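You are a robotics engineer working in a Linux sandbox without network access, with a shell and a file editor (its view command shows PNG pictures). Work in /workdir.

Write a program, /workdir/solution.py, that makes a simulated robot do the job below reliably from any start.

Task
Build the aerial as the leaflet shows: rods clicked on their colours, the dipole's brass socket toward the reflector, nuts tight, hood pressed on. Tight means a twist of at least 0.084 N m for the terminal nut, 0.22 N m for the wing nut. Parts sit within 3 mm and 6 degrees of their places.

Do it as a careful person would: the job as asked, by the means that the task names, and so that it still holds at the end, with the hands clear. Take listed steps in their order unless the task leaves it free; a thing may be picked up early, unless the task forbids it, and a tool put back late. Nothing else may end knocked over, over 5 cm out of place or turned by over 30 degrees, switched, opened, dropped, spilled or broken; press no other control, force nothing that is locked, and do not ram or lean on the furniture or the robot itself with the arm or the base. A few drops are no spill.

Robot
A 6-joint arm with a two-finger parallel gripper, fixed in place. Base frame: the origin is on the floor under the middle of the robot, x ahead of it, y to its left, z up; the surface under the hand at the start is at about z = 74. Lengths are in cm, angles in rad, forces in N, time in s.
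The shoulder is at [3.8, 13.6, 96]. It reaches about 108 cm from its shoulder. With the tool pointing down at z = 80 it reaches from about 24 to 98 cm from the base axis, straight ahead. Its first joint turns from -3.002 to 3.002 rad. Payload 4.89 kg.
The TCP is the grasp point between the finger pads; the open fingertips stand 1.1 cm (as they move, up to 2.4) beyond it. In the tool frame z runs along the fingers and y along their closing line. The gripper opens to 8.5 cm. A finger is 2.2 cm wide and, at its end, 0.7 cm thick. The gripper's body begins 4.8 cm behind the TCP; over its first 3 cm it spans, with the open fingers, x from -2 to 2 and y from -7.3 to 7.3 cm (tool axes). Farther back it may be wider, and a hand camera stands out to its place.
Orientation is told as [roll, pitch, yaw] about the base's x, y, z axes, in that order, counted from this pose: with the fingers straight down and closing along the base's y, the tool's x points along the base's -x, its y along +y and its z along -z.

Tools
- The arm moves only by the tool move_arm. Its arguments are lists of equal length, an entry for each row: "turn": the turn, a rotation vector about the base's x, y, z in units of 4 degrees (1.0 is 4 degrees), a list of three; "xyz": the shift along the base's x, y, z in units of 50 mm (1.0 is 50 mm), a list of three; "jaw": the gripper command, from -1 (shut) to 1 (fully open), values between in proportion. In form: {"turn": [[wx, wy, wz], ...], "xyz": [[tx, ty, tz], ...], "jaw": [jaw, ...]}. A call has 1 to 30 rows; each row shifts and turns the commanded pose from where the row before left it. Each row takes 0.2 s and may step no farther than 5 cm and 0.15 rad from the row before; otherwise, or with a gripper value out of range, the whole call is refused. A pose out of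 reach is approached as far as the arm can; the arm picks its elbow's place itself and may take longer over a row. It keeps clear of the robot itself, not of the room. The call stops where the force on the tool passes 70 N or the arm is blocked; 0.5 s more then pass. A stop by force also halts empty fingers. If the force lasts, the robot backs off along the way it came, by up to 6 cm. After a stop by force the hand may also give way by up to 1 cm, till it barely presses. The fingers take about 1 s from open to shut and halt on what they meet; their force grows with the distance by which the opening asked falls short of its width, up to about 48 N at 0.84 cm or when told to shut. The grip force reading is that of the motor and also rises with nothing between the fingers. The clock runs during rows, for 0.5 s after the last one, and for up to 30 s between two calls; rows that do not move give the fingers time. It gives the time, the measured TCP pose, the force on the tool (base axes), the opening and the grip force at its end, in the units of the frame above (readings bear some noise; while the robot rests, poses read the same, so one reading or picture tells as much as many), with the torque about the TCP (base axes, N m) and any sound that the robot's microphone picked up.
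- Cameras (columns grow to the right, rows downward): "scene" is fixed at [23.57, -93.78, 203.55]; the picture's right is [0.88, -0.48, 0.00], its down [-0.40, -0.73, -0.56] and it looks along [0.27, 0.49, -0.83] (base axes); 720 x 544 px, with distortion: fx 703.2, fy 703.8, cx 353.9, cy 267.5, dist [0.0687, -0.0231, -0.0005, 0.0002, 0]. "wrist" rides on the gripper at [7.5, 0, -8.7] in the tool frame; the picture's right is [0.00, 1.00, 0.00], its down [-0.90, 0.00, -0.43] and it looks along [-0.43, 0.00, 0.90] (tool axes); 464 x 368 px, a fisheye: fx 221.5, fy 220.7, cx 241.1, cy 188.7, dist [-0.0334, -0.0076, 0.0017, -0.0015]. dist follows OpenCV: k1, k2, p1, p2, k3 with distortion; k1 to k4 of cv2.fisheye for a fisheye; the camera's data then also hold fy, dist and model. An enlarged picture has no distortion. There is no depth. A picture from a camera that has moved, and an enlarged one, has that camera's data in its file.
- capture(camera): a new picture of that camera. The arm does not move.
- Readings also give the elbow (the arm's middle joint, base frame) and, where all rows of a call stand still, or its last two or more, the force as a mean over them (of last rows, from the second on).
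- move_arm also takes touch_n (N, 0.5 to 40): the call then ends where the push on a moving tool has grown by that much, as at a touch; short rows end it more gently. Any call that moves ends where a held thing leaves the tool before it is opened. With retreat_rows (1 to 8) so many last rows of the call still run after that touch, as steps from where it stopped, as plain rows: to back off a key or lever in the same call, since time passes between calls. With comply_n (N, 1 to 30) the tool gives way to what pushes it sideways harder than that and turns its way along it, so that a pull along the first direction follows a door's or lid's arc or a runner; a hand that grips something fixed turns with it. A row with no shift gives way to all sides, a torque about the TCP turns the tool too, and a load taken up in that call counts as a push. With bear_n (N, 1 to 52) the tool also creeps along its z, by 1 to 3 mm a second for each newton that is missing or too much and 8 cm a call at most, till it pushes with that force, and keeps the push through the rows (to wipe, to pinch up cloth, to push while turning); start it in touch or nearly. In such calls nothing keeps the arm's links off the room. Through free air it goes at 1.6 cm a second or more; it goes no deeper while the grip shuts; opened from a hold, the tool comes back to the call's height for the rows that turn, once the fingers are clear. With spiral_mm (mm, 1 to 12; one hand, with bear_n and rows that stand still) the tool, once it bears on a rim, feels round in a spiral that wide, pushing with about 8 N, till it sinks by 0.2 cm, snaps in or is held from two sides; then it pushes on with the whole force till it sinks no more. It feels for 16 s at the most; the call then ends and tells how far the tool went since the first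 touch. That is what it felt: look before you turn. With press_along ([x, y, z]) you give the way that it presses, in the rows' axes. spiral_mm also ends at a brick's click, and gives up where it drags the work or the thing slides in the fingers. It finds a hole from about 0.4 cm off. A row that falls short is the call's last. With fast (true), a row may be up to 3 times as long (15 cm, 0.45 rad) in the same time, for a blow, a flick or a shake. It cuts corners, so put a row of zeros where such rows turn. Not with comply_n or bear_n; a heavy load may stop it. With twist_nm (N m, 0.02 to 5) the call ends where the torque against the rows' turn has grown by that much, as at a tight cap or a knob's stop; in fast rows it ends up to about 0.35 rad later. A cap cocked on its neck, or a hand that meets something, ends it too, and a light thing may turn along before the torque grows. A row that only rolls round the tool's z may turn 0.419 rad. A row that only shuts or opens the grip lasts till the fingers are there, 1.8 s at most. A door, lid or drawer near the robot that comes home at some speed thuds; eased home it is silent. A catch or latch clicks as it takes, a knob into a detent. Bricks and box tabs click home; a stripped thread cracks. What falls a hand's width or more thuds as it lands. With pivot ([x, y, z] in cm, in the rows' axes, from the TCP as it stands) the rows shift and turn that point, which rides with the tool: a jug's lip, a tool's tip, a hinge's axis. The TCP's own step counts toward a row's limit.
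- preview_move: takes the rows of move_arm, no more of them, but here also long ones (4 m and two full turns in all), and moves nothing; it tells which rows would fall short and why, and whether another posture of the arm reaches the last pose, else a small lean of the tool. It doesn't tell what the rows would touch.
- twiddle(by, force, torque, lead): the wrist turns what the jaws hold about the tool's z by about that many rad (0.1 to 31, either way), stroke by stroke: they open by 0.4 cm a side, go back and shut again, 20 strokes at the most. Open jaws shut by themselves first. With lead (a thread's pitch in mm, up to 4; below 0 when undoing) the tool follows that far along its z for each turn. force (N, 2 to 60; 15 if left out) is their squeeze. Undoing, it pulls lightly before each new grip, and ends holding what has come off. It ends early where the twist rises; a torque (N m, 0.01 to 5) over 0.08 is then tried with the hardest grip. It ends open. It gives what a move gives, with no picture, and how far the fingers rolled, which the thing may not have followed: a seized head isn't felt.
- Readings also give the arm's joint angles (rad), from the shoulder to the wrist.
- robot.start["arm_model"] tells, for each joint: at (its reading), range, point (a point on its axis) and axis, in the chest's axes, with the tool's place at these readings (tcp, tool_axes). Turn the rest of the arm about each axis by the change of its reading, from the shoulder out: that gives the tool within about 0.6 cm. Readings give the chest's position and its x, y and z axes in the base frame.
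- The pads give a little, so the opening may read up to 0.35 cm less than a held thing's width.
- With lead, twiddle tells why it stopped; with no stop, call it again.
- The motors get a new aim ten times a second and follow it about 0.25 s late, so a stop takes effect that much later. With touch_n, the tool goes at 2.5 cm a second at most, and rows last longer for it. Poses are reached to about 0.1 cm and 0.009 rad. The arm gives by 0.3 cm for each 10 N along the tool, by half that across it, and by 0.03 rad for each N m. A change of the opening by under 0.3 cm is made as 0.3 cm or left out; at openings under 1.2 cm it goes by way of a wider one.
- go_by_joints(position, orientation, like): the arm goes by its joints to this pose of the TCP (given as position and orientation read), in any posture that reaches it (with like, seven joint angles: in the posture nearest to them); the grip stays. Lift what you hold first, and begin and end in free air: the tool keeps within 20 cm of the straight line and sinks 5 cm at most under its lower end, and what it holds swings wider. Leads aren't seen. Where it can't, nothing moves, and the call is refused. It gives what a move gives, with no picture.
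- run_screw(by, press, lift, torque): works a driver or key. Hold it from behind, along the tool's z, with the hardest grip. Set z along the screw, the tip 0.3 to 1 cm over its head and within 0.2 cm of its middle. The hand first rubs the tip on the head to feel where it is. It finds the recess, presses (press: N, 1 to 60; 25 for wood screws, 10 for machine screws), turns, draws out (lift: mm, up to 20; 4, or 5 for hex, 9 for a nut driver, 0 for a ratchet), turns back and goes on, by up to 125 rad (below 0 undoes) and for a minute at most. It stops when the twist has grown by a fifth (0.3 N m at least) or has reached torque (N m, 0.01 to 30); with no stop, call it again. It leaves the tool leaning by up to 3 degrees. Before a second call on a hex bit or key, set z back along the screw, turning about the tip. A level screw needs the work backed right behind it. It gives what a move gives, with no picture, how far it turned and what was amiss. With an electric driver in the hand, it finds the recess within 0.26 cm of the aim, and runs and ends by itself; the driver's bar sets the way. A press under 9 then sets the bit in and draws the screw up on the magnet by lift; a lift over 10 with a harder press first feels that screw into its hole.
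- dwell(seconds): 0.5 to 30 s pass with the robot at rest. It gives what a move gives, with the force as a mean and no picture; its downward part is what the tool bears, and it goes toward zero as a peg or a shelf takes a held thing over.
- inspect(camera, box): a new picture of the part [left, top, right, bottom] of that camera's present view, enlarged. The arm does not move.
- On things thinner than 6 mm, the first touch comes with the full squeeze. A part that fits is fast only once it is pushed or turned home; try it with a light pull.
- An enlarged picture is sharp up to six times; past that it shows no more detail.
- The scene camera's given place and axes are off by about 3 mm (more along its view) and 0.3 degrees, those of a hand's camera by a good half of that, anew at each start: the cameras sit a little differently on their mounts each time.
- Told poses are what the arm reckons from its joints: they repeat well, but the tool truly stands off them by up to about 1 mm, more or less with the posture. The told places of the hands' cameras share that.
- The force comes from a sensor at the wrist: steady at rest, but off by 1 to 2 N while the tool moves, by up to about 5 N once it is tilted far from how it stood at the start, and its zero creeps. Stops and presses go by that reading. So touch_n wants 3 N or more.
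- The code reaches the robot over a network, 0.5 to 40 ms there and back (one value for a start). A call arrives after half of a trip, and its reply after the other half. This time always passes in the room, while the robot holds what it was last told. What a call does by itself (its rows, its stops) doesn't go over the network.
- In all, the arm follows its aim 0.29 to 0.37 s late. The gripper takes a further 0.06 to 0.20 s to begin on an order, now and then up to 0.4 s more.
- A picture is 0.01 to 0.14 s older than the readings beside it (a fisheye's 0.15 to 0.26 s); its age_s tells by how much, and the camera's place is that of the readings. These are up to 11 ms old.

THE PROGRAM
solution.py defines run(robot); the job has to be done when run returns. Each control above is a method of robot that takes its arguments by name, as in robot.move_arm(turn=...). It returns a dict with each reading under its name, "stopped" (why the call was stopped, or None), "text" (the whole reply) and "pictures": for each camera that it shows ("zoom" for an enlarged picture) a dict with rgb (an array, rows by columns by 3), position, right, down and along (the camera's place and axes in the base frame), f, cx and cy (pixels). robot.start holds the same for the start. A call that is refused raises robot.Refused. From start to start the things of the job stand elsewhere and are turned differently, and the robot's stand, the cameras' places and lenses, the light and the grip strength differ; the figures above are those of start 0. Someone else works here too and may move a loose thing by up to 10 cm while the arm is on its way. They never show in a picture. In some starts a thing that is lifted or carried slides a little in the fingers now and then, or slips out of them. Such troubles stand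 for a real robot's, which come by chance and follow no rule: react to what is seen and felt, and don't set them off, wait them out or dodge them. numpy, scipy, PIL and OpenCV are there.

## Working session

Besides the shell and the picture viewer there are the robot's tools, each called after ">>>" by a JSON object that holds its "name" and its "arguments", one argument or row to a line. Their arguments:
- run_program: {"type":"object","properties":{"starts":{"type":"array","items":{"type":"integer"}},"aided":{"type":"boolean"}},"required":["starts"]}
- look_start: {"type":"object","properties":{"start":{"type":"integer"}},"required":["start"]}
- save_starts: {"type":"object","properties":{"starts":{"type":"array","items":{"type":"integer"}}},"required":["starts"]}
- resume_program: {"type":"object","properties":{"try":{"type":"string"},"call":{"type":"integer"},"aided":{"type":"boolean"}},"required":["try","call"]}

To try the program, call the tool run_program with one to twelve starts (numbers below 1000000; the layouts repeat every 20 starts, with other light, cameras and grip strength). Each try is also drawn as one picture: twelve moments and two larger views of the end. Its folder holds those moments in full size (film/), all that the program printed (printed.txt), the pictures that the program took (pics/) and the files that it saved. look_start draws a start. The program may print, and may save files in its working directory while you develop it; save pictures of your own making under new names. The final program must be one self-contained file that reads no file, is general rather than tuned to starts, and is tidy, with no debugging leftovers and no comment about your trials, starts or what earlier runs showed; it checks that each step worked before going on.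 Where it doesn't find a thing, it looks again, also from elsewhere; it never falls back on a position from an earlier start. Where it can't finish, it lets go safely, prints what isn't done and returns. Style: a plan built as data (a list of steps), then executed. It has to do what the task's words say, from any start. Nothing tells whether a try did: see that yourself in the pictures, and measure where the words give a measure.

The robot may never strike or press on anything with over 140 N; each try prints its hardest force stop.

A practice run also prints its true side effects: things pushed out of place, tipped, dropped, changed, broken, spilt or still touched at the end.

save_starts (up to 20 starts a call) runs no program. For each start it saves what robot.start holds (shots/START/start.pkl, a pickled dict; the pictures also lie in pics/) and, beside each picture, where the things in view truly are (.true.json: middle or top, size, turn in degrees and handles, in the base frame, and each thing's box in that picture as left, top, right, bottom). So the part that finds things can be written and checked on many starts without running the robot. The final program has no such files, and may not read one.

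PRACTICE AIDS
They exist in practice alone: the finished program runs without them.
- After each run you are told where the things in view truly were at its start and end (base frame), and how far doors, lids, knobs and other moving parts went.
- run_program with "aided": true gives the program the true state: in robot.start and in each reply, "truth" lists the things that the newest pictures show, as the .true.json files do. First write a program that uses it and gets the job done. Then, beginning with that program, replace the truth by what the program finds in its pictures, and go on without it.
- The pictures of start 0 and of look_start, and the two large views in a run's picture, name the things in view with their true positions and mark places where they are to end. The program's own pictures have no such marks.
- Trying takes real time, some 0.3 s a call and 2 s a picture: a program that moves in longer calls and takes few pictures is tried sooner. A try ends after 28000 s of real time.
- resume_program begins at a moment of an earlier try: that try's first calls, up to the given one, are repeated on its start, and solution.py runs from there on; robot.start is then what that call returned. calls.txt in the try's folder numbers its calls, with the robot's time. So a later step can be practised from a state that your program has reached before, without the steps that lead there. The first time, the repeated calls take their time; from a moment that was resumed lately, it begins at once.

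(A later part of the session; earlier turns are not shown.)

```bash
cd /workdir && cat src/10_geometry.py src/20_shapes.py
```

```text
"""Builds the aerial of the leaflet from parts that lie scattered on the bench.

Lengths are in cm, angles in rad, forces in N. A pose is a 4 x 4 matrix in the robot's base frame.
"""
import functools
import itertools
from collections import namedtuple

import cv2
import numpy as np
from scipy.ndimage import gaussian_filter
from scipy.spatial.transform import Rotation

# ---------------------------------------------------------------- geometry

X, Y, Z = np.eye(3)
TOOL_DOWN = np.diag([-1.0, 1.0, -1.0])
BENCH_Z = 74.0


def unit(v):
    v = np.asarray(v, float)
    return v / np.maximum(np.linalg.norm(v, axis=-1, keepdims=True), 1e-9)


def rot(vector):
    return Rotation.from_rotvec(np.asarray(vector, float)).as_matrix()


def rotvec(matrix):
    return Rotation.from_matrix(matrix).as_rotvec()


def pose(place=(0, 0, 0), axes=np.eye(3)):
    """A pose, or a stack of poses, from places and axes."""
    place, axes = np.asarray(place, float), np.asarray(axes, float)
    T = np.zeros(np.broadcast_shapes(place.shape[:-1], axes.shape[:-2]) + (4, 4))
    T[..., :3, :3], T[..., :3, 3], T[..., 3, 3] = axes, place, 1.0
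    return T


def inv(T):
    back = np.swapaxes(T[..., :3, :3], -1, -2)
    return pose(-(back @ T[..., :3, 3:])[..., 0], back)


def carry(T, points):
    """Points of a frame, seen from outside it."""
    return np.asarray(points) @ np.swapaxes(T[..., :3, :3], -1, -2) + T[..., None, :3, 3]


def at(T, point):
    return T[..., :3, :3] @ np.asarray(point, float) + T[..., :3, 3]


def shifted(T, step):
    return pose(T[..., :3, 3] + step, T[..., :3, :3])


def turned(T, vector, centre):
    R = rot(vector)
    return pose((R @ (T[..., :3, 3] - centre)[..., None])[..., 0] + centre, R @ T[..., :3, :3])


def swing_onto(a, b):
    """The smallest turn that takes direction a to direction b, as a rotation vector."""
    normal = np.cross(a, b)
    return unit(normal) * np.arctan2(np.linalg.norm(normal, axis=-1), np.sum(a * b, -1))[..., None]


def gap(A, B):
    """Distance and angle between two poses."""
    return np.linalg.norm(A[:3, 3] - B[:3, 3]), np.linalg.norm(rotvec(B[:3, :3] @ A[:3, :3].T))


def line(A, B, step, swing):
    """Evenly spaced poses after A, up to B."""
    distance, angle = gap(A, B)
    n = int(max(1, np.ceil(distance / step - 1e-6), np.ceil(angle / swing - 1e-6)))
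    share = np.arange(1, n + 1)[:, None] / n
    return pose(A[:3, 3] + share * (B[:3, 3] - A[:3, 3]), rot(share * rotvec(B[:3, :3] @ A[:3, :3].T)) @ A[:3, :3])


def wrap(angle):
    return (angle + np.pi) % (2 * np.pi) - np.pi


# ---------------------------------------------------------------- shapes

Solid = namedtuple("Solid", "frame half round colour bevel")
Hole = namedtuple("Hole", "centre radius")


def box(colour, xs, ys, zs, bevel=0.0, frame=pose()):
    spans = np.array([xs, ys, zs], float)
    return Solid(frame @ pose(spans.mean(1)), np.abs(spans[:, 1] - spans[:, 0]) / 2, False, colour, bevel)


def tube(colour, start, end, radius):
    start, end = np.array(start, float), np.array(end, float)
    axes = rot(swing_onto(Z, unit(end - start) * np.sign(end[2] - start[2] + 1e-9)))
    half = np.array([radius, radius, np.linalg.norm(end - start) / 2])
    return Solid(pose((start + end) / 2, axes), half, True, colour, 0.0)


def both(size):
    return -size, size


def spread(half, spacing, ends=False):
    """Evenly spread places between -half and half."""
    n = int(np.ceil(2 * half / spacing - 1e-6))
    return np.linspace(-half, half, n + 1) if ends else (np.arange(n) + 0.5) * 2 * half / n - half


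def ring(radius, spacing, least):
    n = max(least, int(np.ceil(2 * np.pi * radius / spacing)))
    angles = (np.arange(n) + 0.5) * 2 * np.pi / n
    return np.c_[np.cos(angles), np.sin(angles), np.zeros(n)]


def globe(n):
    """Directions spread evenly all round."""
    heights, angles = spread(1.0, 2 / n), 2.39996 * np.arange(n)
    return np.c_[np.sqrt(1 - heights ** 2)[:, None] * np.c_[np.cos(angles), np.sin(angles)], heights]


DIRECTIONS = globe(300)


def solid_skin(solid, spacing, ends):
    """Rows of place, normal and area over a solid's surface; with ends, its edges are among them."""
    rows, half = [], solid.half
    if solid.round:
        out, levels = ring(half[0], spacing, 8), spread(half[2], spacing, ends)
        area = 4 * np.pi * half[0] * half[2] / (len(out) * len(levels))
        rows += [[*(n * half[0] + Z * z), *n, area] for n in out for z in levels]
        rows += [[*(n * half[0] * 0.65 + s * Z * half[2]), *(s * Z), np.pi * half[0] ** 2 / len(out)]
                 for n in out for s in both(1)]
    else:
        for i, j, k in ((0, 1, 2), (1, 2, 0), (2, 0, 1)):
            us, vs, e = spread(half[j], spacing, ends), spread(half[k], spacing, ends), np.eye(3)
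            area = 4 * half[j] * half[k] / (len(us) * len(vs))
            rows += [[*(s * half[i] * e[i] + u * e[j] + v * e[k]), *(s * e[i]), area]
                     for u in us for v in vs for s in both(1)]
    rows = np.array(rows)
    return np.c_[carry(solid.frame, rows[:, :3]), rows[:, 3:6] @ solid.frame[:3, :3].T, rows[:, 6]]


def solid_edges(solid, spacing):
    """Rows of place, tangent, the normals of the two faces that meet there, and the edge's rounding."""
    rows, half, e = [], solid.half, np.eye(3)
    if solid.round:
        rows += [[*(Z * z), *Z, *X, *-X, half[0]] for z in spread(half[2], spacing) for _ in both(1)]
        for row in rows[::2]:
            row[3:6] = -Z
        rows += [[*(n * half[0] + s * Z * half[2]), *np.cross(Z, n), *(s * Z), *n, 0.0]
                 for n in ring(half[0], spacing * 0.7, 10) for s in both(1)]
    else:
        core = half - solid.bevel
        for i, j, k in ((0, 1, 2), (1, 2, 0), (2, 0, 1)):
            rows += [[*(u * e[i] + a * core[j] * e[j] + b * core[k] * e[k]), *e[i], *(a * e[j]), *(b * e[k]), solid.bevel]
                     for u in spread(core[i], spacing) for a in both(1) for b in both(1)]
    rows, R = np.array(rows), solid.frame[:3, :3]
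    return np.c_[carry(solid.frame, rows[:, :3]), rows[:, 3:6] @ R.T, rows[:, 6:9] @ R.T, rows[:, 9:12] @ R.T, rows[:, 12]]


class Shape:
    """A rigid thing as coloured boxes and tubes, with upright holes in its top faces."""

    def __init__(self, solids, holes=(), spacing=0.5):
        self.solids, self.holes = solids, holes
        self.frames = np.array([s.frame for s in solids])
        self.halves = np.array([s.half for s in solids])
        self.rounds = np.array([s.round for s in solids])
        self.corners = [carry(s.frame, [n * s.half[0] + z * Z for n in ring(1, 9, 12) for z in both(s.half[2])] if s.round
                              else list(itertools.product(*map(both, s.half)))) for s in solids]
        self.hull = np.concatenate(self.corners)
        self.low, self.high = self.hull.min(0), self.hull.max(0)
        self.middle, self.radius = (self.low + self.high) / 2, np.linalg.norm(self.high - self.low) / 2
        self.outline = self.bare([solid_skin(s, max(spacing, 0.6), True) for s in solids], -0.03)[0][:, :3]
        self.skin, self.skin_solid = self.bare([solid_skin(s, spacing, False) for s in solids], 0.005)
        self.edges, self.edge_solid = self.bare([solid_edges(s, spacing * 0.6) for s in solids], -0.03)
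        rims = [[*(np.array(h.centre) + n * h.radius), *np.cross(Z, n), *Z, *Z, 0.0] for h in holes for n in ring(1, 9, 16)]
        self.edges = np.concatenate([self.edges, np.reshape(rims, (-1, 13))])
        self.edge_solid = np.r_[self.edge_solid, np.full(len(rims), -1)]

    def bare(self, samples, margin):
        """The samples of the solids that are not buried in another solid, and the solid of each."""
        owner = np.concatenate([np.full(len(rows), i) for i, rows in enumerate(samples)])
        rows = np.concatenate(samples)
        distances = self.distances(rows[:, :3] + (0.01 * rows[:, 3:6] if margin > 0 else 0))
        distances[owner, np.arange(len(rows))] = np.inf
        keep = distances.min(0) > margin
        return rows[keep], owner[keep]

    def local(self, points):
        return (points - self.frames[:, None, :3, 3]) @ self.frames[:, :3, :3]

    def distances(self, points):
        """Signed distance of each point (columns) from each solid (rows)."""
        p = self.local(points)
        q = np.abs(p) - self.halves[:, None]
        q[self.rounds, :, 0] = np.hypot(p[self.rounds, :, 0], p[self.rounds, :, 1]) - self.halves[self.rounds, :1]
        q[self.rounds, :, 1] = -1e3
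        return np.sqrt(np.square(np.maximum(q, 0)).sum(-1)) + np.minimum(q.max(-1), 0)

    def spans(self, eye, rays, which=slice(None), slack=0.0):
        """Where rays from the eye enter and leave each solid, in lengths of the ray."""
        frames, rounds = self.frames[which], self.rounds[which, None]
        start = (eye - frames[:, None, :3, 3]) @ frames[:, :3, :3]
        ray = rays @ frames[:, :3, :3] + 1e-9
        half = np.maximum(self.halves - slack, 0.01)[which, None]
        t0, t1 = (-half - start) / ray, (half - start) / ray
        enter, leave = np.minimum(t0, t1).max(-1), np.maximum(t0, t1).min(-1)
        if rounds.any():
            a = np.square(ray[..., :2]).sum(-1)
            b = (start * ray)[..., :2].sum(-1) / a
            root = np.sqrt(np.maximum(b * b - (np.square(start[..., :2]).sum(-1) - half[..., 0] ** 2) / a, 0))
            enter = np.where(rounds, np.maximum(enter, -b - root), enter)
            leave = np.where(rounds, np.minimum(leave, -b + root), leave)
        return enter, leave

    def hides(self, points, eye, own=None):
        """Which points the shape hides from the eye; own names a solid for each point that is passed over."""
        enter, leave = self.spans(eye, points - eye, slack=0.02 + 0.4 * np.array([[s.bevel] for s in self.solids]))
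        hit = (leave > np.maximum(enter, 0)) & (enter < 0.998)
        if own is not None:
            hit &= np.arange(len(self.solids))[:, None] != own
        return hit.any(0)

    def shown(self):
        """The area that each sample of the skin shows toward each of the DIRECTIONS."""
        places, normals, areas = self.skin[:, :3], self.skin[:, 3:6], self.skin[:, 6]
        return np.array([np.maximum(normals @ d, 0) * areas * ~self.hides(places, self.middle + 40 * d, self.skin_solid)
                         for d in DIRECTIONS], np.float32)


def saddle(colour, length):
    """The two legs with which a part straddles the boom."""
    return [box(colour, both(length / 2), (s * 0.78, s * 1.26), (-1.2, 0), 0.12) for s in both(1)]


def rod_shape(colour, length):
    ends = [tube(c, (0, s * a, 1.2), (0, s * b, 1.2), r) for s in both(1)
            for c, a, b, r in (("metal", 1.25, length / 2 - 0.5, 0.3), (colour, length / 2 - 0.5, length / 2, 0.36))]
    return Shape([box(colour, both(1.0), both(1.26), (0, 1.8), 0.15)] + saddle(colour, 2.0) + ends, spacing=0.45)


def dipole_shape():
    bend = [(1.5 * np.cos(a), 9.05 + 1.5 * np.sin(a)) for a in np.linspace(0, np.pi, 7)]
    path = [(1.5, 3.7)] + bend + [(-1.5, 3.7)]
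    loops = [tube("metal", (a[0], s * a[1], 0.9), (b[0], s * b[1], 0.9), 0.3) for s in both(1) for a, b in zip(path, path[1:])]
    return Shape([box("black", both(2.1), both(3.7), (0, 1.6), 0.15), box("black", both(1.87), both(3.47), (1.4, 2.0), 0.08),
                  tube("brass", (-2.1, 0, 1.0), (-3.1, 0, 1.0), 0.45)] + saddle("black", 3.0) + loops
                 + [tube("metal", (0, y, 2.0), (0, y, 3.05), 0.2) for y in both(2.1)], spacing=0.7)


def jig_shape():
    bands = [box(colour, (x - 1.5, x + 1.5), both(0.76), (4.49, 6.01), 0.1) for colour, x in STATIONS.items()]
    pips = [tube("metal", (x, 0, 6), (x, 0, 6.3), 0.3) for x in STATIONS.values()]
    posts = [box("navy", (x - 0.75, x + 0.75), both(1.72), (0.6, 5.45), 0.12) for x in (-4.4, 20.25)]
    caps = [box("black", xs, both(0.77), (4.48, 6.02), 0.08) for xs in ((-11.05, -10.7), (30.4, 30.75))]
    screws = [tube("metal", (x, y, 0.6), (x, y, 0.75), 0.3) for x in (-4.4, 20.25) for y in both(2.7)]
    return Shape([box("navy", (-7.45, 23.95), both(3.5), (0, 0.6), 0.1), box("metal", (-10.7, 30.4), both(0.75), (4.5, 6), 0.1),
                  box("metal", (3.5, 12.5), (-2.85, -1.45), (0.6, 0.61)), tube("metal", (STUD_X, 0, 6), (STUD_X, 0, 7.8), 0.3)]
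                 + bands + pips + posts + caps + screws, spacing=0.8)


def batten_shape(length):
    return Shape([box("wood", both(length / 2), both(3.0), (0, 0.8), 0.05),
                  box("wood", both(length / 2), both(0.72), (0.8, 2.4), 0.08)], spacing=1.0)


STUD_X, BOOM_TOP = -7.8, 6.0
STATIONS = {"black": 0.0, "red": 6.5, "orange": 12.0, "yellow": 17.5, "green": 23.0, "blue": 28.5}
ROD_LENGTHS = {"red": 17.6, "orange": 16.6, "yellow": 15.6, "green": 14.6, "blue": 13.6}
BENCH_HALF = np.array([67.5, 35.5])
SHAPES = {
    "bench": Shape([box("bench", both(BENCH_HALF[0]), both(BENCH_HALF[1]), (-0.02, 0))], spacing=3.0),
    "jig": jig_shape(),
    "long batten": batten_shape(20.5),
    "short batten": batten_shape(11.0),
    "board": Shape([box("wood", both(13.5), both(2.8), (0, 0.8), 0.05)], spacing=1.0),
    "leaflet": Shape([box("paper", both(21.0), both(0.15), (0, 29.7), frame=pose((0, -9.6, 0), rot(-0.47 * X))),
                      box("paper", both(21.0), (-9.6, 9.6), (0, 0.2))], spacing=3.0),
    "reflector": Shape([box("metal", both(0.9), both(12.0), (0, 0.8), 0.06)] + saddle("metal", 1.8),
                       [Hole((0, 0, 0.8), 0.38)], spacing=0.7),
    "wing nut": Shape([tube("metal", (0, 0, 0), (0, 0, 0.8), 0.69)]
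                      + [box("metal", both(0.57), both(0.18), both(0.6), 0.06, pose((s * 1.13, 0, 0.96), rot(s * 0.22 * Y)))
                         for s in both(1)], [Hole((0, 0, 0.8), 0.31)], spacing=0.25),
    "dipole": dipole_shape(),
    "balun": Shape([box("circuit", both(1.2), both(2.9), (0, 0.16)), box("core", both(0.9), both(0.65), (0.16, 1.3), 0.25)],
                   [Hole((0, y, 0.16), 0.28) for y in both(2.1)], spacing=0.4),
    "nut": Shape([tube("brass", (0, 0, 0), (0, 0, 1.7), 0.645)], [Hole((0, 0, 1.7), 0.21)], spacing=0.25),
    "hood": Shape([box("grey", both(2.1), both(3.7), (0, 2.9), 0.03)], spacing=0.7),
    **{colour + " rod": rod_shape(colour, length) for colour, length in ROD_LENGTHS.items()},
}
```

```bash
cd /workdir && cat src/30_arm.py src/40_motion.py
```

```text
# ---------------------------------------------------------------- the arm

FULL_OPENING = 8.53


def fingertip(opening):
    """How far the fingertips stand beyond the TCP at an opening."""
    return np.sqrt(5.715 ** 2 - (opening / 2 - 0.52) ** 2) - 3.275


class Setback(Exception):
    """Something did not go as planned; the step may be tried anew."""


class Arm:
    """Moves the tool and keeps track of its commanded pose (aim), its measured pose (tool) and its load."""

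    def __init__(self, robot, room):
        self.robot, self.room = robot, room
        self.jaw, self.load = 1.0, None
        self.note(robot.start)
        self.aim, self.trust = self.tool, 4

    def note(self, reply):
        self.reply = reply
        self.tool = pose(reply["position"], Rotation.from_euler("xyz", reply["orientation"]).as_matrix() @ TOOL_DOWN)
        self.opening = reply["opening"]
        self.force = np.array(reply["wrist_force"], float)
        self.torque = np.array(reply["moment"], float)

    def rows(self, poses):
        before = np.concatenate([self.aim[None], poses[:-1]])
        turns = rotvec(poses[:, :3, :3] @ np.swapaxes(before[:, :3, :3], 1, 2))
        return dict(turn=(turns / np.radians(4)).tolist(), xyz=((poses - before)[:, :3, 3] / 5).tolist(),
                    jaw=[self.jaw] * len(poses))

    def move(self, *goals, step=4.5, swing=0.14, rest=0, loaded=False, **options):
        """Goes through the goals in straight lines; tells whether it got to the last."""
        poses = np.concatenate([line(a, b, step, swing) for a, b in zip((self.aim,) + goals, goals)]
                               + [goals[-1][None]] * rest)
        yields = "comply_n" in options or "bear_n" in options
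        for first in range(0, len(poses), 30):
            part = poses[first:first + 30]
            self.note(self.robot.move_arm(**self.rows(part), **options))
            if self.reply["stopped"] or "out of reach" in self.reply["text"]:
                self.halted(np.concatenate([self.aim[None], part]), yields)
                return False
            self.aim = part[-1]
        if yields:
            self.aim, self.trust = self.tool, 0
        elif not loaded:
            self.reckon()
        return True

    def travel(self, goal):
        """Goes to a pose by a free way, and comes to rest there."""
        width = self.opening if self.load else max(self.opening, (self.jaw + 1) * FULL_OPENING / 2)
        path = self.room.route(self.aim, goal, width, self.load)
        if path is None:
            raise Setback("there is no free way")
        if not self.move(*path, step=4.9, swing=0.149, rest=2):
            raise Setback("the arm was stopped on its way")

    def halted(self, path, yields):
        """After a stop the commanded pose lies on the path, as far along as the tool got."""
        fine = np.concatenate([path[:1]] + [line(a, b, 0.02, 0.004) for a, b in zip(path, path[1:])])
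        off = np.linalg.norm((fine - self.tool)[:, :3] * [5, 5, 5, 1], axis=(1, 2))
        on_path = not yields and off.min() < 0.25
        self.aim, self.trust = (fine[off.argmin()], min(self.trust, 3)) if on_path else (self.tool, 0)

    def reckon(self):
        """In free air the tool stands at its aim on average, so each arrival corrects the aim a little."""
        distance, angle = gap(self.aim, self.tool)
        self.trust = 0 if distance > 0.25 or angle > 0.03 else self.trust
        share = max(1 / (self.trust + 1), 0.12)
        turn = rot(share * rotvec(self.tool[:3, :3] @ self.aim[:3, :3].T))
        self.aim = pose((self.aim + share * (self.tool - self.aim))[:3, 3], turn @ self.aim[:3, :3])
        self.trust += 1

    def set_jaws(self, opening, rows=2):
        self.jaw = float(np.clip(2 * opening / FULL_OPENING - 1, -1, 1))
        self.move(self.aim, rest=rows - 1, loaded=True)
        return self.opening

    def dwell(self, seconds=0.5):
        self.note(self.robot.dwell(seconds=seconds))

    def twiddle(self, **arguments):
        self.note(self.robot.twiddle(**arguments))
        self.aim, self.trust = self.tool, 0
        self.jaw = float(np.clip(2 * self.opening / FULL_OPENING - 1, -1, 1))


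# ---------------------------------------------------------------- kinematics and free paths

class Linkage:
    """The arm's links, measured from the arm model of the start."""

    def __init__(self, start):
        model = start["arm_model"]
        points, axes = np.array(model["point"]) + start["chest position"], np.array(model["axis"])
        side = axes[1]
        self.base = points[0]
        self.upper, self.fore = (np.linalg.norm(np.cross(points[i] - points[j], side)) for i, j in ((3, 1), (4, 3)))
        self.offsets = (points[[1, 3, 5]] - self.base) @ side
        self.wrist = abs((points[6] - points[4]) @ axes[5])
        self.hand = (np.array(model["tcp"]) - model["point"][5]) @ axes[6]
        self.limits = np.array(model["range"])[[0, 1, 3, 4, 5, 6]] + [0.17, -0.17]

    def solve(self, T):
        """For tool poses: joint angles, whether they are in reach, and the places of shoulder, elbow and wrists."""
        z = T[..., :3, 2]
        centre = T[..., :3, 3] - self.hand * z
        d = centre - self.base
        q1 = np.arctan2(d[..., 1], d[..., 0]) - np.arcsin(np.clip(self.offsets[2] / np.hypot(d[..., 0], d[..., 1]), -1, 1))
        out = np.stack([np.cos(q1), np.sin(q1), 0 * q1], -1)
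        side = np.cross(Z, out)
        link = unit(np.cross(z, side))
        inner = centre - self.wrist * link
        r, h = np.sum((inner - self.base) * out, -1), inner[..., 2] - self.base[2]
        bend = np.arccos(np.clip((r * r + h * h - self.upper ** 2 - self.fore ** 2) / (2 * self.upper * self.fore), -1, 1))
        q2 = np.arctan2(r, h) - np.arctan2(self.fore * np.sin(bend), self.upper + self.fore * np.cos(bend))
        dip = np.arctan2(-link[..., 2], np.sum(link * out, -1))
        x = T[..., :3, 0]
        q = np.stack([q1, q2, bend, q2 + bend - dip, np.arccos(np.clip(np.sum(z * side, -1), -1, 1)),
                      np.arctan2(-np.sum(x * np.cross(z, link), -1), -np.sum(x * link, -1))], -1)
        fine = ((q > self.limits[:, 0]) & (q < self.limits[:, 1])).all(-1) & (np.sin(q[..., 4]) > 0.35) & (r > 12)
        elbow = self.base + self.upper * (np.sin(q2)[..., None] * out + np.cos(q2)[..., None] * Z)
        places = [self.base + self.offsets[0] * side, elbow + self.offsets[0] * side, elbow + self.offsets[1] * side,
                  inner + (self.offsets[1] - self.offsets[2]) * side, inner, centre]
        return q, fine, np.stack(places, -2)

    def sweep(self, A, B):
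        """Poses from A to B that swing round the base, with the last joint going the way that its range allows."""
        ends = np.array([A, B])
        q = self.solve(ends)[0]
        d = ends[:, :3, 3] - self.base
        keys = np.c_[np.arctan2(d[:, 1], d[:, 0]), np.hypot(d[:, 0], d[:, 1]), d[:, 2],
                     q[:, 0], q[:, 1] + q[:, 2] - q[:, 3], q[:, 4:]]
        change = np.abs(keys[1] - keys[0])
        n = int(np.ceil(max(np.linalg.norm(change[:3] * [keys[:, 1].max(), 1, 1]) / 4.2,
                            np.linalg.norm([keys[1, 3] - keys[0, 3] - keys[1, 6] + keys[0, 6], *change[4:6]]) / 0.125, 1)))
        azimuth, radius, height, q1, dip, q5, q6 = np.linspace(keys[0], keys[1], n + 1).T[..., None]
        axes = rot(q1 * Z) @ rot(dip * Y) @ rot((np.pi / 2 - q5) * X) @ TOOL_DOWN @ rot(q6 * Z)
        path = pose(self.base + np.c_[radius * np.cos(azimuth), radius * np.sin(azimuth), height], axes)
        path[-1] = B
        return path[1:]

    def balls(self, places):
        """Centres of balls of radius ARM_RADIUS that cover the links."""
        link = unit(places[..., 5, :] - places[..., 4, :])
        joins = [(1, 2, 0.0), (1, 2, 1.0), (0, 1, 0.6), (4, 5, 0.0), (4, 5, 0.5), (4, 5, 1.0), (3, 4, -0.15), (3, 4, 0.5)]
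        joins += [(2, 3, share) for share in np.linspace(0.15, 1, 8)]
        centres = [places[..., a, :] * (1 - share) + places[..., b, :] * share for a, b, share in joins]
        return np.stack(centres + [places[..., 4, :] - 2 * link], -2)


ARM_RADIUS = 5.6


def hand_balls(opening):
    """Rows of place and radius, in the tool's frame, of points and balls that cover the hand."""
    tip, y = fingertip(opening), opening / 2
    knee = np.array([5.5 + 0.13 * y, -6.3 - 0.55 * y])
    side = [(x, y + dy, tip - dz, 0) for x in np.linspace(-1.1, 1.1, 5) for dy in (0, 0.7) for dz in (0, 0.5, 1, 1.6, 2.3, 3, 3.8)]
    side += [(x, y + 0.9, tip - dz, 0.4) for x in both(0.4) for dz in (1.05, 1.8, 2.6, 3.4)]
    side += [(x, y + dy, tip - dz, 0.75) for x in both(0.7) for dy, dz in ((0.8, 4.5), (1.7, 4.7), (2.5, 5.1))]
    side += [(x, *p, 0.85) for x in both(0.6) for p in np.linspace((y + 2.5, tip - 5.1), knee, 5)[1:]]
    side += [(x, *p, 0.8) for x in both(1.2) for p in np.linspace((y + 0.8, tip - 4.5), (1.3, -7.7), 5)[1:]]
    side += [(0, 2.3, -8.3, 2.0), (0, 1.2, -6.8, 2.0), (-4.2, 1.2, -9.2, 1.35), (-4.2, 1.2, -11.2, 1.35)]
    middle = [(0, 0, z, 4.2) for z in (-13.5, -17, -20.5)] + [(*(2.9 * n[:2]), -10.8, 1.0) for n in ring(1, 9, 12)]
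    middle += [(8.2, 0, -10.15, 2.15), (5.3, 0, -11.4, 1.0)]
    return np.concatenate([side, np.array(side) * [1, -1, 1, 1], middle])


class Thing:
    """A thing on the bench: its kind, its pose (None while unknown) and whether it is built in."""

    def __init__(self, name, kind=None):
        self.name, self.kind = name, kind or name
        self.shape = SHAPES[self.kind]
        self.pose, self.built = None, False
        self.missed = []

    def guesses(self):
        return [] if self.pose is None else [self.pose]

    def possible(self, places):
        """Which places are not among the last ones where a close look found nothing."""
        return np.all([np.linalg.norm(places - miss, axis=-1) > 3 for miss in self.missed[-2:]] + [np.ones(len(places))], 0)

    def middle(self):
        return at(self.pose, self.shape.middle)

    def distance(self, points, within, T=None):
        """Distances of points from the thing, cut off at within."""
        local = carry(inv(self.pose if T is None else T), points)
        within = np.broadcast_to(np.asarray(within, float), len(local))
        near = (np.maximum(self.shape.low - local, local - self.shape.high).max(-1) < within).nonzero()[0]
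        result = within.copy()
        for first in range(0, len(near), 20000):
            some = near[first:first + 20000]
            result[some] = np.minimum(self.shape.distances(local[some]).min(0), within[some])
        return result


Load = namedtuple("Load", "thing hold")


class Room:
    """The things on the bench, and the room that they leave for the arm."""

    FAR = 3.0

    def __init__(self, linkage, things):
        self.linkage, self.things = linkage, things
        self.bench = Thing("bench")

    def others(self, *skip):
        return [t for t in self.things.values() if t.pose is not None and t not in skip]

    def inland(self, points):
        """How far inside the bench's outline points lie."""
        return (BENCH_HALF - np.abs(carry(inv(self.bench.pose), points)[..., :2])).min(-1)

    def clearance(self, points, radii=0.0, skip=(), bench=True):
        """The least gap, for each set of balls, to the bench, the things on it and the walls round it."""
        flat = points.reshape(-1, 3)
        radii = np.broadcast_to(radii, points.shape[:-1]).ravel()
        gaps = np.minimum(flat[:, 2] - BENCH_Z - radii, self.FAR) if bench else np.full(len(flat), self.FAR)
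        low, high = flat.min(0) - radii.max() - self.FAR, flat.max(0) + radii.max() + self.FAR
        for thing in self.others(*skip):
            corners = carry(thing.pose, thing.shape.hull)
            if (corners.min(0) < high).all() and (corners.max(0) > low).all():
                gaps = np.minimum(gaps, thing.distance(flat, radii + self.FAR) - radii)
        along, back, _ = carry(inv(self.bench.pose), flat).T
        gaps = np.minimum(gaps, np.minimum(BENCH_HALF[0] + 5 - np.abs(along), BENCH_HALF[1] - back) - radii)
        return gaps.reshape(points.shape[:-1]).min(-1)

    def hand_gap(self, tools, opening, skip=(), bench=True):
        balls = hand_balls(opening)
        return self.clearance(carry(tools, balls[:, :3]), balls[:, 3], skip, bench)

    def arm_gap(self, tools):
        """The links' least gap to the room and to the hand; below zero out of reach."""
        _, fine, places = self.linkage.solve(tools)
        balls = self.linkage.balls(places)
        camera = at(tools, (8.2, 0, -10.15))[..., None, :]
        own = np.linalg.norm(balls - camera, axis=-1).min(-1) - ARM_RADIUS - 2.2
        stand = np.linalg.norm((tools[..., :3, 3] - self.linkage.base)[..., :2], axis=-1) - 22
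        return np.where(fine, np.minimum(np.minimum(own, stand), self.clearance(balls, ARM_RADIUS)), -9.0)

    def gap(self, tools, opening, load=None):
        """The least gap of arm, hand and load at each tool pose."""
        skip = (load.thing,) if load else ()
        gaps = np.minimum(self.arm_gap(tools), self.hand_gap(tools, opening, skip))
        if load:
            gaps = np.minimum(gaps, self.clearance(carry(tools @ load.hold, load.thing.shape.outline), 0.0, skip))
        return gaps

    def passable(self, path, opening, load, margin):
        """Whether a path keeps the margin; near its ends it may be as tight as they are."""
        halves = [line(a, b, 1.5, 0.1) for a, b in zip(path, path[1:])]
        fine = np.concatenate([path[:1]] + halves)
        if not self.linkage.solve(fine[1:])[1].all():
            return False
        gaps = self.gap(fine, opening, load)
        run = np.r_[0, np.cumsum(np.linalg.norm(np.diff(fine[:, :3, 3], axis=0), axis=1))]
        needed = np.minimum(margin, np.minimum(gaps[0] + 0.1 * run, gaps[-1] + 0.1 * (run[-1] - run)) - 0.15)
        return bool((gaps >= needed)[1:].all())

    def raised(self, T, height, opening, load):
        """T lifted till hand and load are that high above the bench, and drawn in where the reach ends."""
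        balls = hand_balls(opening)
        lowest = (carry(T, balls[:, :3])[:, 2] - balls[:, 3]).min()
        if load:
            lowest = min(lowest, carry(T @ load.hold, load.thing.shape.hull)[:, 2].min())
        inward = unit((self.linkage.base - T[:3, 3]) * [1, 1, 0])
        tries = shifted(T, max(BENCH_Z + height - lowest, 0) * Z + np.array([0, 2, 4, 7, 11, 16, 22])[:, None] * inward)
        return tries[np.argmax(self.arm_gap(tries) > 1.5)]

    def route(self, A, B, opening, load=None):
        """A free path from A to B, or None."""
        for height, inner in ((0, False), (5, False), (11, False), (16, False), (16, True), (22, True), (30, False), (30, True)):
            up, down = (self.raised(T, height, opening, load) for T in (A, B))
            stops = [up, down]
            if inner:
                stops[1:1] = [shifted(T, unit((self.linkage.base - T[:3, 3]) * [1, 1, 0])
                                      * max(np.linalg.norm((T[:3, 3] - self.linkage.base)[:2]) - 45, 0)) for T in stops]
            legs = [line(A, up, 4.2, 1)] if gap(A, up)[0] > 0.01 else []
            legs += [self.linkage.sweep(a, b) for a, b in zip(stops, stops[1:])]
            legs += [line(down, B, 4.2, 1)] if gap(down, B)[0] > 0.01 else []
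            path = np.concatenate([A[None]] + legs)
            if self.passable(path, opening, load, 2.0):
                return path[1:]
        return None
```

```bash
cd /workdir && cat src/50_pictures.py src/55_fitting.py
```

```text
# ---------------------------------------------------------------- pictures

# Each material: its colour in full light, the least and most light on it, its white sheen and its scatter.
PALETTE = {
    "bench": ((55, 88, 76), 0.5, 1.3, 0.01, 0.04),
    "red": ((170, 25, 25), 0.35, 1.25, 0.02, 0.08),
    "orange": ((215, 105, 20), 0.35, 1.2, 0.02, 0.06),
    "yellow": ((215, 175, 20), 0.35, 1.2, 0.02, 0.06),
    "green": ((25, 120, 35), 0.35, 1.25, 0.02, 0.08),
    "blue": ((30, 55, 160), 0.35, 1.25, 0.02, 0.08),
    "navy": ((28, 45, 85), 0.35, 1.3, 0.02, 0.06),
    "black": ((20, 20, 20), 0.2, 1.5, 0.02, 0.06),
    "brass": ((170, 120, 12), 0.2, 1.5, 0.01, 0.08),
    "wood": ((165, 125, 70), 0.35, 1.25, 0.01, 0.05),
    "grey": ((110, 110, 115), 0.35, 1.3, 0.01, 0.03),
    "metal": ((150, 150, 147), 0.4, 1.8, 0.0, 0.04),
    "paper": ((190, 185, 170), 0.4, 1.3, 0.0, 0.04),
    "circuit": ((30, 100, 45), 0.5, 1.3, 0.03, 0.06),
    "core": ((35, 24, 20), 0.2, 2.5, 0.01, 0.2),
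}
MATERIALS = list(PALETTE)
LEVELS = 48


def colour_bins(rgb):
    """The cell of each colour in a cube that is finer toward black."""
    cells = np.minimum(np.sqrt(np.maximum(rgb, 0) / 290) * LEVELS, LEVELS - 1).astype(np.int32)
    return (cells[..., 0] * LEVELS + cells[..., 1]) * LEVELS + cells[..., 2]


def colour_density(colour, least, most, sheen, scatter, n=60000):
    """How likely a material is to show each cell of the colour cube."""
    dice = np.random.default_rng(0)
    light = least + (most - least) * dice.beta(2, 2, (n, 1))
    linear = (np.array(colour) / 255 * light) ** 2.2 + sheen * dice.exponential(1, (n, 1))
    rgb = 255 * linear ** (1 / 2.2) * np.exp(scatter * dice.normal(size=(n, 3))) + 1.5 * dice.normal(size=(n, 3))
    counts = np.bincount(colour_bins(rgb), minlength=LEVELS ** 3).reshape((LEVELS,) * 3)
    return gaussian_filter(counts / n, 0.7).ravel()


@functools.cache
def densities():
    return np.array([colour_density(*PALETTE[name]) for name in MATERIALS], np.float32)


@functools.cache
def stray_density():
    """How likely a colour is for something that has not been accounted for."""
    return 0.25 * densities().mean(0) + 0.05 / LEVELS ** 3


@functools.cache
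def hand_shape(opening):
    """The part of the hand that the wrist camera sees, in the tool's frame."""
    tip, y = fingertip(opening), opening / 2
    spans = [(1.2, y - 0.06, y + 0.85, tip - 3.9, tip + 0.1), (0.9, y + 0.6, y + 1.45, tip - 3.9, tip - 0.5),
             (1.6, y - 0.2, y + 3.3, tip - 6, tip - 3.7), (2.1, 0, 7.5, -10, -4.0)]
    return Shape([box("black", both(x), (s * y0, s * y1), (z0, z1)) for x, y0, y1, z0, z1 in spans for s in both(1)], spacing=9)


def camera_of(picture):
    return pose(picture["position"], np.c_[picture["right"], picture["down"], picture["along"]])


class View:
    """An enlarged picture of the wrist camera. Colours are weighed at half its size, edges are sought in full."""

    def __init__(self, picture, tool, opening):
        self.picture, self.tool, self.opening = picture, tool, opening
        self.rgb, self.f, self.centre = picture["rgb"], picture["f"], np.array([picture["cx"], picture["cy"]])
        self.told = inv(tool) @ camera_of(picture)
        self.small = cv2.resize(self.rgb, None, fx=0.5, fy=0.5, interpolation=cv2.INTER_AREA)
        self.adjust(pose(), np.ones(3))

    def adjust(self, correction, gains):
        """Applies the correction of the camera's mount and the white balance."""
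        self.camera = self.tool @ correction @ self.told
        self.eye, self.bins = self.camera[:3, 3], colour_bins(self.small * gains)
        self.smooth = cv2.GaussianBlur(np.sqrt(self.rgb * gains / 255 + 0.02).astype(np.float32), (0, 0), 0.9)
        self.layers = {}

    def project(self, points):
        """Pixels and depths of points."""
        local = carry(inv(self.camera), points)
        return local[..., :2] / np.maximum(local[..., 2:], 1.0) * self.f + self.centre, local[..., 2]

    def cells(self, pixels):
        """Flat places of pixels in the half-size picture, and whether they are in it."""
        rows, columns = self.bins.shape
        u, v = np.floor((pixels[..., 0] + 0.5) / 2).astype(int), np.floor((pixels[..., 1] + 0.5) / 2).astype(int)
        inside = (u >= 0) & (u < columns) & (v >= 0) & (v < rows)
        return np.where(inside, v * columns + u, 0), inside

    def grid(self):
        v, u = 2.0 * np.indices(self.bins.shape) + 0.5
        return np.stack([(u - self.centre[0]) / self.f, (v - self.centre[1]) / self.f, np.ones_like(u)], -1)

    def floor(self, height=0.0):
        """Where each half-size pixel meets a level at this height above the bench."""
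        rays = self.grid @ self.camera[:3, :3].T
        return self.eye + rays * (BENCH_Z + height - self.eye[2]) / np.minimum(rays[..., 2:], -0.05)

    def layer(self, shape, T):
        """Windows of the half-size picture with the depth at which each solid of a shape is seen, and its material."""
        key = id(shape), T.tobytes()
        if key not in self.layers:
            local, windows = inv(T) @ self.camera, []
            for i, corners in enumerate(shape.corners):
                pixels, depth = self.project(carry(T, corners))
                low, high = np.clip([pixels.min(0) / 2, pixels.max(0) / 2 + 2], 0, self.bins.shape[::-1]).astype(int)
                if (high > low).all() and depth.max() > 1:
                    window = np.s_[low[1]:high[1], low[0]:high[0]]
                    rays = self.grid[window]
                    enter, leave = shape.spans(local[:3, 3], rays.reshape(-1, 3) @ local[:3, :3].T, slice(i, i + 1))
                    seen = np.where((leave > enter) & (enter > 0), enter, np.inf).reshape(rays.shape[:2])
                    windows.append((window, seen, MATERIALS.index(shape.solids[i].colour)))
            self.layers[key] = windows
        return self.layers[key]

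    def expect(self, things):
        """Depth and material that the hand and the known things lead one to expect at each half-size pixel."""
        depth, material = np.full(self.bins.shape, np.inf, np.float32), np.zeros(self.bins.shape, int)
        for shape, T in [(hand_shape(round(self.opening, 1)), self.tool)] + [(t.shape, t.pose) for t in things]:
            for window, seen, index in self.layer(shape, T):
                material[window][seen < depth[window]] = index
                depth[window] = np.minimum(depth[window], seen)
        return depth, material


class Evidence:
    """How much each pixel of a view speaks for each material of a shape (-1 to 1), given the known things."""

    def __init__(self, view, shape, known):
        self.view, self.shape = view, shape
        depth, material = view.expect(known)
        self.depth = cv2.erode(depth, np.ones((3, 3))).ravel()
        kernel = np.ones((5, 5))
        near = [cv2.erode(material.astype(np.uint8), kernel), cv2.dilate(material.astype(np.uint8), kernel), material]
        expected = np.max([densities()[m, view.bins] for m in near], 0) + stray_density()[view.bins]
        self.colours = sorted({s.colour for s in shape.solids}, key=[s.colour for s in shape.solids].index)
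        likely = np.array([densities()[MATERIALS.index(c), view.bins] for c in self.colours])
        self.maps = ((likely - expected) / (likely + expected) * np.isfinite(depth)).reshape(len(self.colours), -1)
        self.colour_of = np.array([self.colours.index(s.colour) for s in shape.solids])[shape.skin_solid]
        self.shiny = np.array([s.colour == "metal" for s in shape.solids])[shape.skin_solid]

    def weigh(self, poses, some=slice(None)):
        """For each pose, the area that speaks for it less that against it, and the whole area seen."""
        shape, view = self.shape, self.view
        result = np.zeros((2, len(poses)))
        pixels, depth = view.project(at(poses, shape.middle))
        reach = 1.4 * shape.radius * view.f / np.maximum(depth, 1)[:, None]
        near = ((pixels > -reach) & (pixels < len(view.rgb) + reach)).all(-1)
        if near.any():
            poses = poses[near]
            areas = shape.shown[:, some][np.argmax((at(inv(poses), view.eye) - shape.middle) @ DIRECTIONS.T, -1)]
            local = carry((inv(view.camera) @ poses).astype(np.float32), shape.skin[some, :3].astype(np.float32))
            cells, inside = view.cells(local[..., :2] / np.maximum(local[..., 2:], 1) * view.f + view.centre.astype(np.float32))
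            areas = areas * (inside & (local[..., 2] < self.depth[cells] + 0.3))
            if self.shiny.any():
                upward = poses[:, 2, :3] @ shape.skin[some, 3:6].T
                areas = areas * np.where(self.shiny[some], np.clip(2.5 * upward - 0.2, 0, 1), 1)
            result[:, near] = (areas * self.maps[self.colour_of[some], cells]).sum(-1), areas.sum(-1)
        return result

    def spots(self, height):
        """Places on the bench where the shape's main material shows, each with the area that it stands for."""
        strong = cv2.blur(self.maps[0].reshape(self.view.bins.shape), (3, 3)) > 0.3
        places = self.view.floor(height)[strong]
        return places, np.square(places - self.view.eye).sum(-1) * (2 / self.view.f) ** 2
# ---------------------------------------------------------------- finding a thing's pose

FLAT = ("jig", "leaflet", "board", "long batten", "short batten")


def rests_of(kind):
    """The axes with which a kind of thing can lie on the bench; upright comes first."""
    sides = {"hood": [X, Y], "wing nut": [X]}.get(kind, [Y])
    turns = [] if kind in FLAT else [s * np.pi / 2 * axis for axis in sides for s in both(1)] + [np.pi * Y]
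    return rot([0 * X] + turns)


def laid(shape, middles, axes, lifts=0.0):
    """Poses with these axes whose middles lie over these places, and whose lowest points are at the lifts."""
    places = middles - axes @ shape.middle
    places[..., 2] = BENCH_Z + lifts - (axes[..., 2, :] @ shape.hull.T).min(-1)
    return pose(places, axes)


def lowest(shape, poses):
    return (poses[..., 2, :3] @ shape.hull.T).min(-1) + poses[..., 2, 3] - BENCH_Z


class Search:
    """Breeds poses of a thing till they explain the colours in some views."""

    def __init__(self, thing, views, known, dice):
        self.kind, self.shape, self.dice = thing.kind, thing.shape, dice
        self.evidence = [Evidence(view, self.shape, known) for view in views]
        self.area = self.shape.shown.sum(1).max()

    def weigh(self, poses, samples=None):
        count = len(self.shape.skin)
        some = slice(None) if samples is None or samples >= count else self.dice.permutation(count)[:samples]
        scale = count / min(samples or count, count)
        return sum(e.weigh(poses, some) for e in self.evidence) * scale / self.area

    def score(self, poses, samples=None):
        """The evidence for each pose, less a little for lying high or askew."""
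        support, seen = self.weigh(poses, samples)
        askew = np.sqrt(np.maximum(1 - np.abs(poses[:, 2, :3]).max(-1) ** 2, 0))
        return support - seen * (0.03 * lowest(self.shape, poses) + 0.08 * np.minimum(askew, 0.3))

    def quality(self, T):
        """The share of what is seen of the thing that speaks for this pose, and how much is seen."""
        support, seen = self.weigh(T[None])[:, 0]
        return support / max(seen, 0.25), seen

    def seeds(self, allowed, count):
        main = self.shape.skin[self.evidence[0].colour_of == 0, :3]
        places, areas = map(np.concatenate, zip(*(e.spots(1.0) for e in self.evidence)))
        areas = areas * allowed(places)
        if not areas.any():
            return np.zeros((0, 4, 4))
        crowd = np.unique(np.round(places[:, :2] / 3), axis=0, return_inverse=True)[1].ravel()
        odds = areas / np.sqrt(np.bincount(crowd, areas)[crowd] + 1e-9)
        rests = rests_of(self.kind)
        axes = rot(self.dice.uniform(-np.pi, np.pi, (count, 1)) * Z) @ rests[self.dice.integers(len(rests), size=count)]
        anchors = main[self.dice.integers(len(main), size=count)] - self.shape.middle
        places = places[self.dice.choice(len(places), count, p=odds / odds.sum())]
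        return laid(self.shape, places - 0.7 * (axes @ anchors[..., None])[..., 0], axes)

    def offspring(self, poses, stride):
        n, shape, dice = len(poses), self.shape, self.dice
        sizes = stride * np.exp(dice.uniform(-2.2, 0, (n, 1)))
        halves = (shape.high - shape.low) / 2
        axes, lifts = poses[:, :3, :3], lowest(shape, poses)
        steps = axes @ (sizes * dice.normal(size=(n, 3)) * np.sqrt(halves / halves.mean()))[..., None]
        middles = at(poses, shape.middle) + steps[..., 0]
        axes = rot(sizes * dice.normal(size=(n, 1)) / shape.radius * Z) @ axes
        leap = dice.random(n)
        if self.kind in FLAT:
            return laid(shape, middles, rot(np.pi * (leap < 0.1)[:, None] * Z) @ axes)
        levers = np.sqrt(np.square(halves).sum() - np.square(halves))
        axes = axes @ rot(1.5 * sizes * dice.normal(size=(n, 3)) / levers * (dice.random((n, 3)) < 0.3))
        flips = np.eye(3)[dice.choice(3, n, p=halves / halves.sum())] * dice.integers(1, 4, (n, 1)) * np.pi / 2
        axes = axes @ rot(flips * (leap < 0.12)[:, None])
        nearest = np.eye(3)[np.abs(axes[:, 2]).argmax(-1)] * np.sign(axes[:, 2])
        axes = rot(swing_onto((axes @ nearest[..., None])[..., 0], Z) * (leap > 0.85)[:, None]) @ axes
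        lifts = lifts + 1.5 * sizes[:, 0] * dice.normal(size=n) * (dice.random(n) < 0.35)
        return laid(shape, middles, axes, np.clip(lifts, 0, 3) * (dice.random(n) > 0.1))

    def distinct(self, poses, scores, count, apart):
        """The best poses that differ from each other."""
        order = np.argsort(-scores)[:400]
        marks = carry(poses[order], self.shape.middle + np.diag(np.maximum(self.shape.high - self.shape.low, 3) / 2))
        keep, free = [], np.ones(len(order), bool)
        while free.any() and len(keep) < count:
            keep.append(free.argmax())
            free &= np.linalg.norm(marks - marks[keep[-1]], axis=-1).max(-1) > apart
        return poses[order[keep]]

    def run(self, allowed, guesses=(), count=4000):
        """The best pose, or None where nothing of the thing's colour shows."""
        poses = np.concatenate([self.seeds(allowed, count), np.reshape(guesses, (-1, 4, 4))])
        if not len(poses):
            return None
        poses = np.concatenate([self.distinct(poses, self.score(poses, 120), 40, 1.2), np.reshape(guesses, (-1, 4, 4))])
        size = 0.5 + 0.1 * self.shape.radius
        for keep, stride, samples in [(20, 1.5, 150)] * 3 + [(10, 1.0, 250)] * 4 + [(4, 0.6, 500)] * 4 + [(1, 0.3, 900)] * 3:
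            brood = np.repeat(poses, 120000 // samples // len(poses), 0)
            poses = np.concatenate([poses, self.offspring(brood, stride * size)])
            poses = self.distinct(poses, self.score(poses, samples) - 9 * ~allowed(at(poses, self.shape.middle)), keep, 1.2)
        return poses[0]


def contour(shape, T, view, depth):
    """The edges of a shape that a view shows: places, unit normals in the picture, and weights."""
    eye = at(inv(T), view.eye)
    core, tangent, first, second, rounding = np.split(shape.edges, [3, 6, 9, 12], axis=1)
    sight = unit(eye - core)
    facing = np.c_[np.sum(first * sight, -1), np.sum(second * sight, -1)]
    bulge, across = unit(first + second), unit(np.cross(tangent, sight))
    across *= np.where(np.sum(across * bulge, -1) < 0, -1, 1)[:, None]
    crease = (facing > 0.08).all(-1)
    places = core + rounding * np.where(crease[:, None], bulge, across)
    lit = (np.c_[first @ T[2, :3], second @ T[2, :3]] > 0.4) & (facing > 0)
    mirror = np.array([s.colour == "metal" and not s.round for s in shape.solids])[shape.edge_solid]
    weights = np.where(mirror, np.where(lit.any(-1), 1.0, 0.15), np.where(crease, 0.25, 1.0))
    weights = np.where(shape.edge_solid < 0, 1.0, weights) * (facing.max(-1) >= 0)
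    weights *= np.linalg.norm(np.cross(tangent, sight), axis=-1) * ~shape.hides(places, eye, shape.edge_solid)
    places = carry(T, places)
    pixels, distance = view.project(places)
    cells, inside = view.cells(pixels)
    weights *= inside & (distance < depth[cells] + 0.4)
    along = unit(view.project(places + 0.01 * tangent @ T[:3, :3].T)[0] - pixels)
    keep = weights > 0.05
    return places[keep], (along[:, ::-1] * [1, -1])[keep], weights[keep]


def edge_offsets(view, pixels, normals, reach):
    """How far along each normal the nearest strong edge lies, in pixels, and how clear it is (0 to 1)."""
    steps = np.arange(-np.ceil(reach) - 2, np.ceil(reach) + 3)
    lines = pixels[:, None] + steps[:, None] * normals[:, None]
    profile = sum(cv2.remap(view.smooth, (lines + side * (normals[:, ::-1] * [1, -1])[:, None]).astype(np.float32), None,
                            cv2.INTER_LINEAR, borderMode=cv2.BORDER_REPLICATE) for side in (-2, 0, 2)) / 3
    slope = np.linalg.norm(profile[:, 2:] - profile[:, :-2], axis=-1)
    left, middle, right = slope[:, :-2], slope[:, 1:-1], slope[:, 2:]
    clarity = middle ** 2 / (middle ** 2 + 0.04 ** 2) * ((middle >= left) & (middle >= right))
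    best = (np.arange(len(pixels)), np.argmax(clarity * middle ** 0.3 * np.exp(-np.square(steps[2:-2] / reach)), -1))
    between = (right - left)[best] / np.maximum(2 * (2 * middle - left - right)[best], 1e-6)
    return steps[2:-2][best[1]] + np.clip(between, -0.5, 0.5), clarity[best]


def nudged(T, step, centre):
    return shifted(turned(T, step[3:], centre), step[:3])


def edge_equations(shape, T, view, depth, reach):
    """Weighted rows that tie a small shift and turn of the pose, about its middle, to the edges seen (in cm)."""
    places, normals, weights = contour(shape, T, view, depth)
    if len(places) < 4:
        return np.zeros((0, 3)), np.zeros((0, 3)), np.zeros(0), np.zeros(0), np.zeros(2)
    pixels, distance = view.project(places)
    scale = view.f / np.median(distance)
    reach = max(reach * scale, 2.0)
    offsets, clarity = edge_offsets(view, pixels, normals, reach)
    planes = np.c_[normals, -np.sum(normals * (pixels - view.centre), -1) / view.f] @ view.camera[:3, :3].T
    planes *= (view.f / distance / scale)[:, None]
    trust = weights * clarity / (1 + np.square(2.5 * offsets / reach))
    return places, planes, offsets / scale, trust * min(scale / 30, 1.5) ** 2, np.array([trust.sum(), weights.sum()])


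def fit_edges(shape, T, views, known, freedom, reach=0.35):
    """Refines a pose by the edges in some views; freedom gives how far it may shift (cm) and turn (rad) on each axis.

    Returns the pose and the share of its edges that were found.
    """
    depths = [cv2.erode(view.expect(known)[0], np.ones((3, 3))).ravel() for view in views]
    stiffness, moved = np.diag((0.03 / np.asarray(freedom)) ** 2), np.zeros(6)
    for span in np.geomspace(reach, 0.06, 9):
        centre = at(T, shape.middle)
        *columns, tallies = zip(*(edge_equations(shape, T, view, depth, span) for view, depth in zip(views, depths)))
        places, planes, offsets, trust = map(np.concatenate, columns)
        rows = np.c_[planes, np.cross(places - centre, planes)]
        step = np.linalg.solve(rows.T * trust @ rows + stiffness, rows.T * trust @ offsets - stiffness @ moved)
        T, moved = nudged(T, step, centre), moved + step
    found, shown = sum(tallies) + np.array([0, 1e-6])
    return T, found / shown


def fit_mount(jig, views, known, gains):
    """The correction of the camera's mount with which views of the jig from several sides agree; refines the jig's pose."""
    stiffness = np.diag((0.25 / np.array([2, 2, 0.07, 0.002, 0.002, 0.1, 0.2, 0.2, 0.2, 0.004, 0.004, 0.004])) ** 2)
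    correction, moved = pose(), np.zeros(12)
    depths = [cv2.erode(view.expect(known)[0], np.ones((3, 3))).ravel() for view in views]
    for span in np.geomspace(0.5, 0.06, 12):
        centre, normal, right = jig.middle(), stiffness.copy(), -stiffness @ moved
        for view, depth in zip(views, depths):
            places, planes, offsets, trust, _ = edge_equations(jig.shape, jig.pose, view, depth, span)
            axes = view.tool[:3, :3]
            rows = np.c_[planes, np.cross(places - centre, planes), -planes @ axes, -np.cross(places - view.eye, planes) @ axes]
            normal, right = normal + rows.T * trust @ rows, right + rows.T * trust @ offsets
        step = np.linalg.solve(normal, right)
        jig.pose, moved = nudged(jig.pose, step[:6], centre), moved + step
        correction = nudged(correction, step[6:], at(correction, views[0].told[:3, 3]))
        for view in views:
            view.adjust(correction, gains)
    return correction


def knurl_lead(T, views):
    """How much rougher the side of a terminal nut looks on its upper half than on its lower."""
    roughness = np.full(2, 1e-3)
    for view in views:
        eye = at(inv(T), view.eye)
        angles = np.arctan2(eye[1], eye[0]) + np.linspace(-0.9, 0.9, 37)
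        for half, heights in enumerate((np.linspace(0.15, 0.6, 6), np.linspace(1.0, 1.55, 6))):
            places = np.array([np.c_[0.64 * np.cos(angles), 0.64 * np.sin(angles), np.full(37, z)] for z in heights])
            pixels = view.project(carry(T, places))[0].astype(np.float32)
            shades = np.log(cv2.remap(view.rgb, pixels, None, cv2.INTER_LINEAR)[..., 0].mean(0) + 20)
            roughness[half] += np.sort(np.abs(np.diff(shades[::2], 2)))[:-3].mean()
    return np.log(roughness[1] / roughness[0])
```

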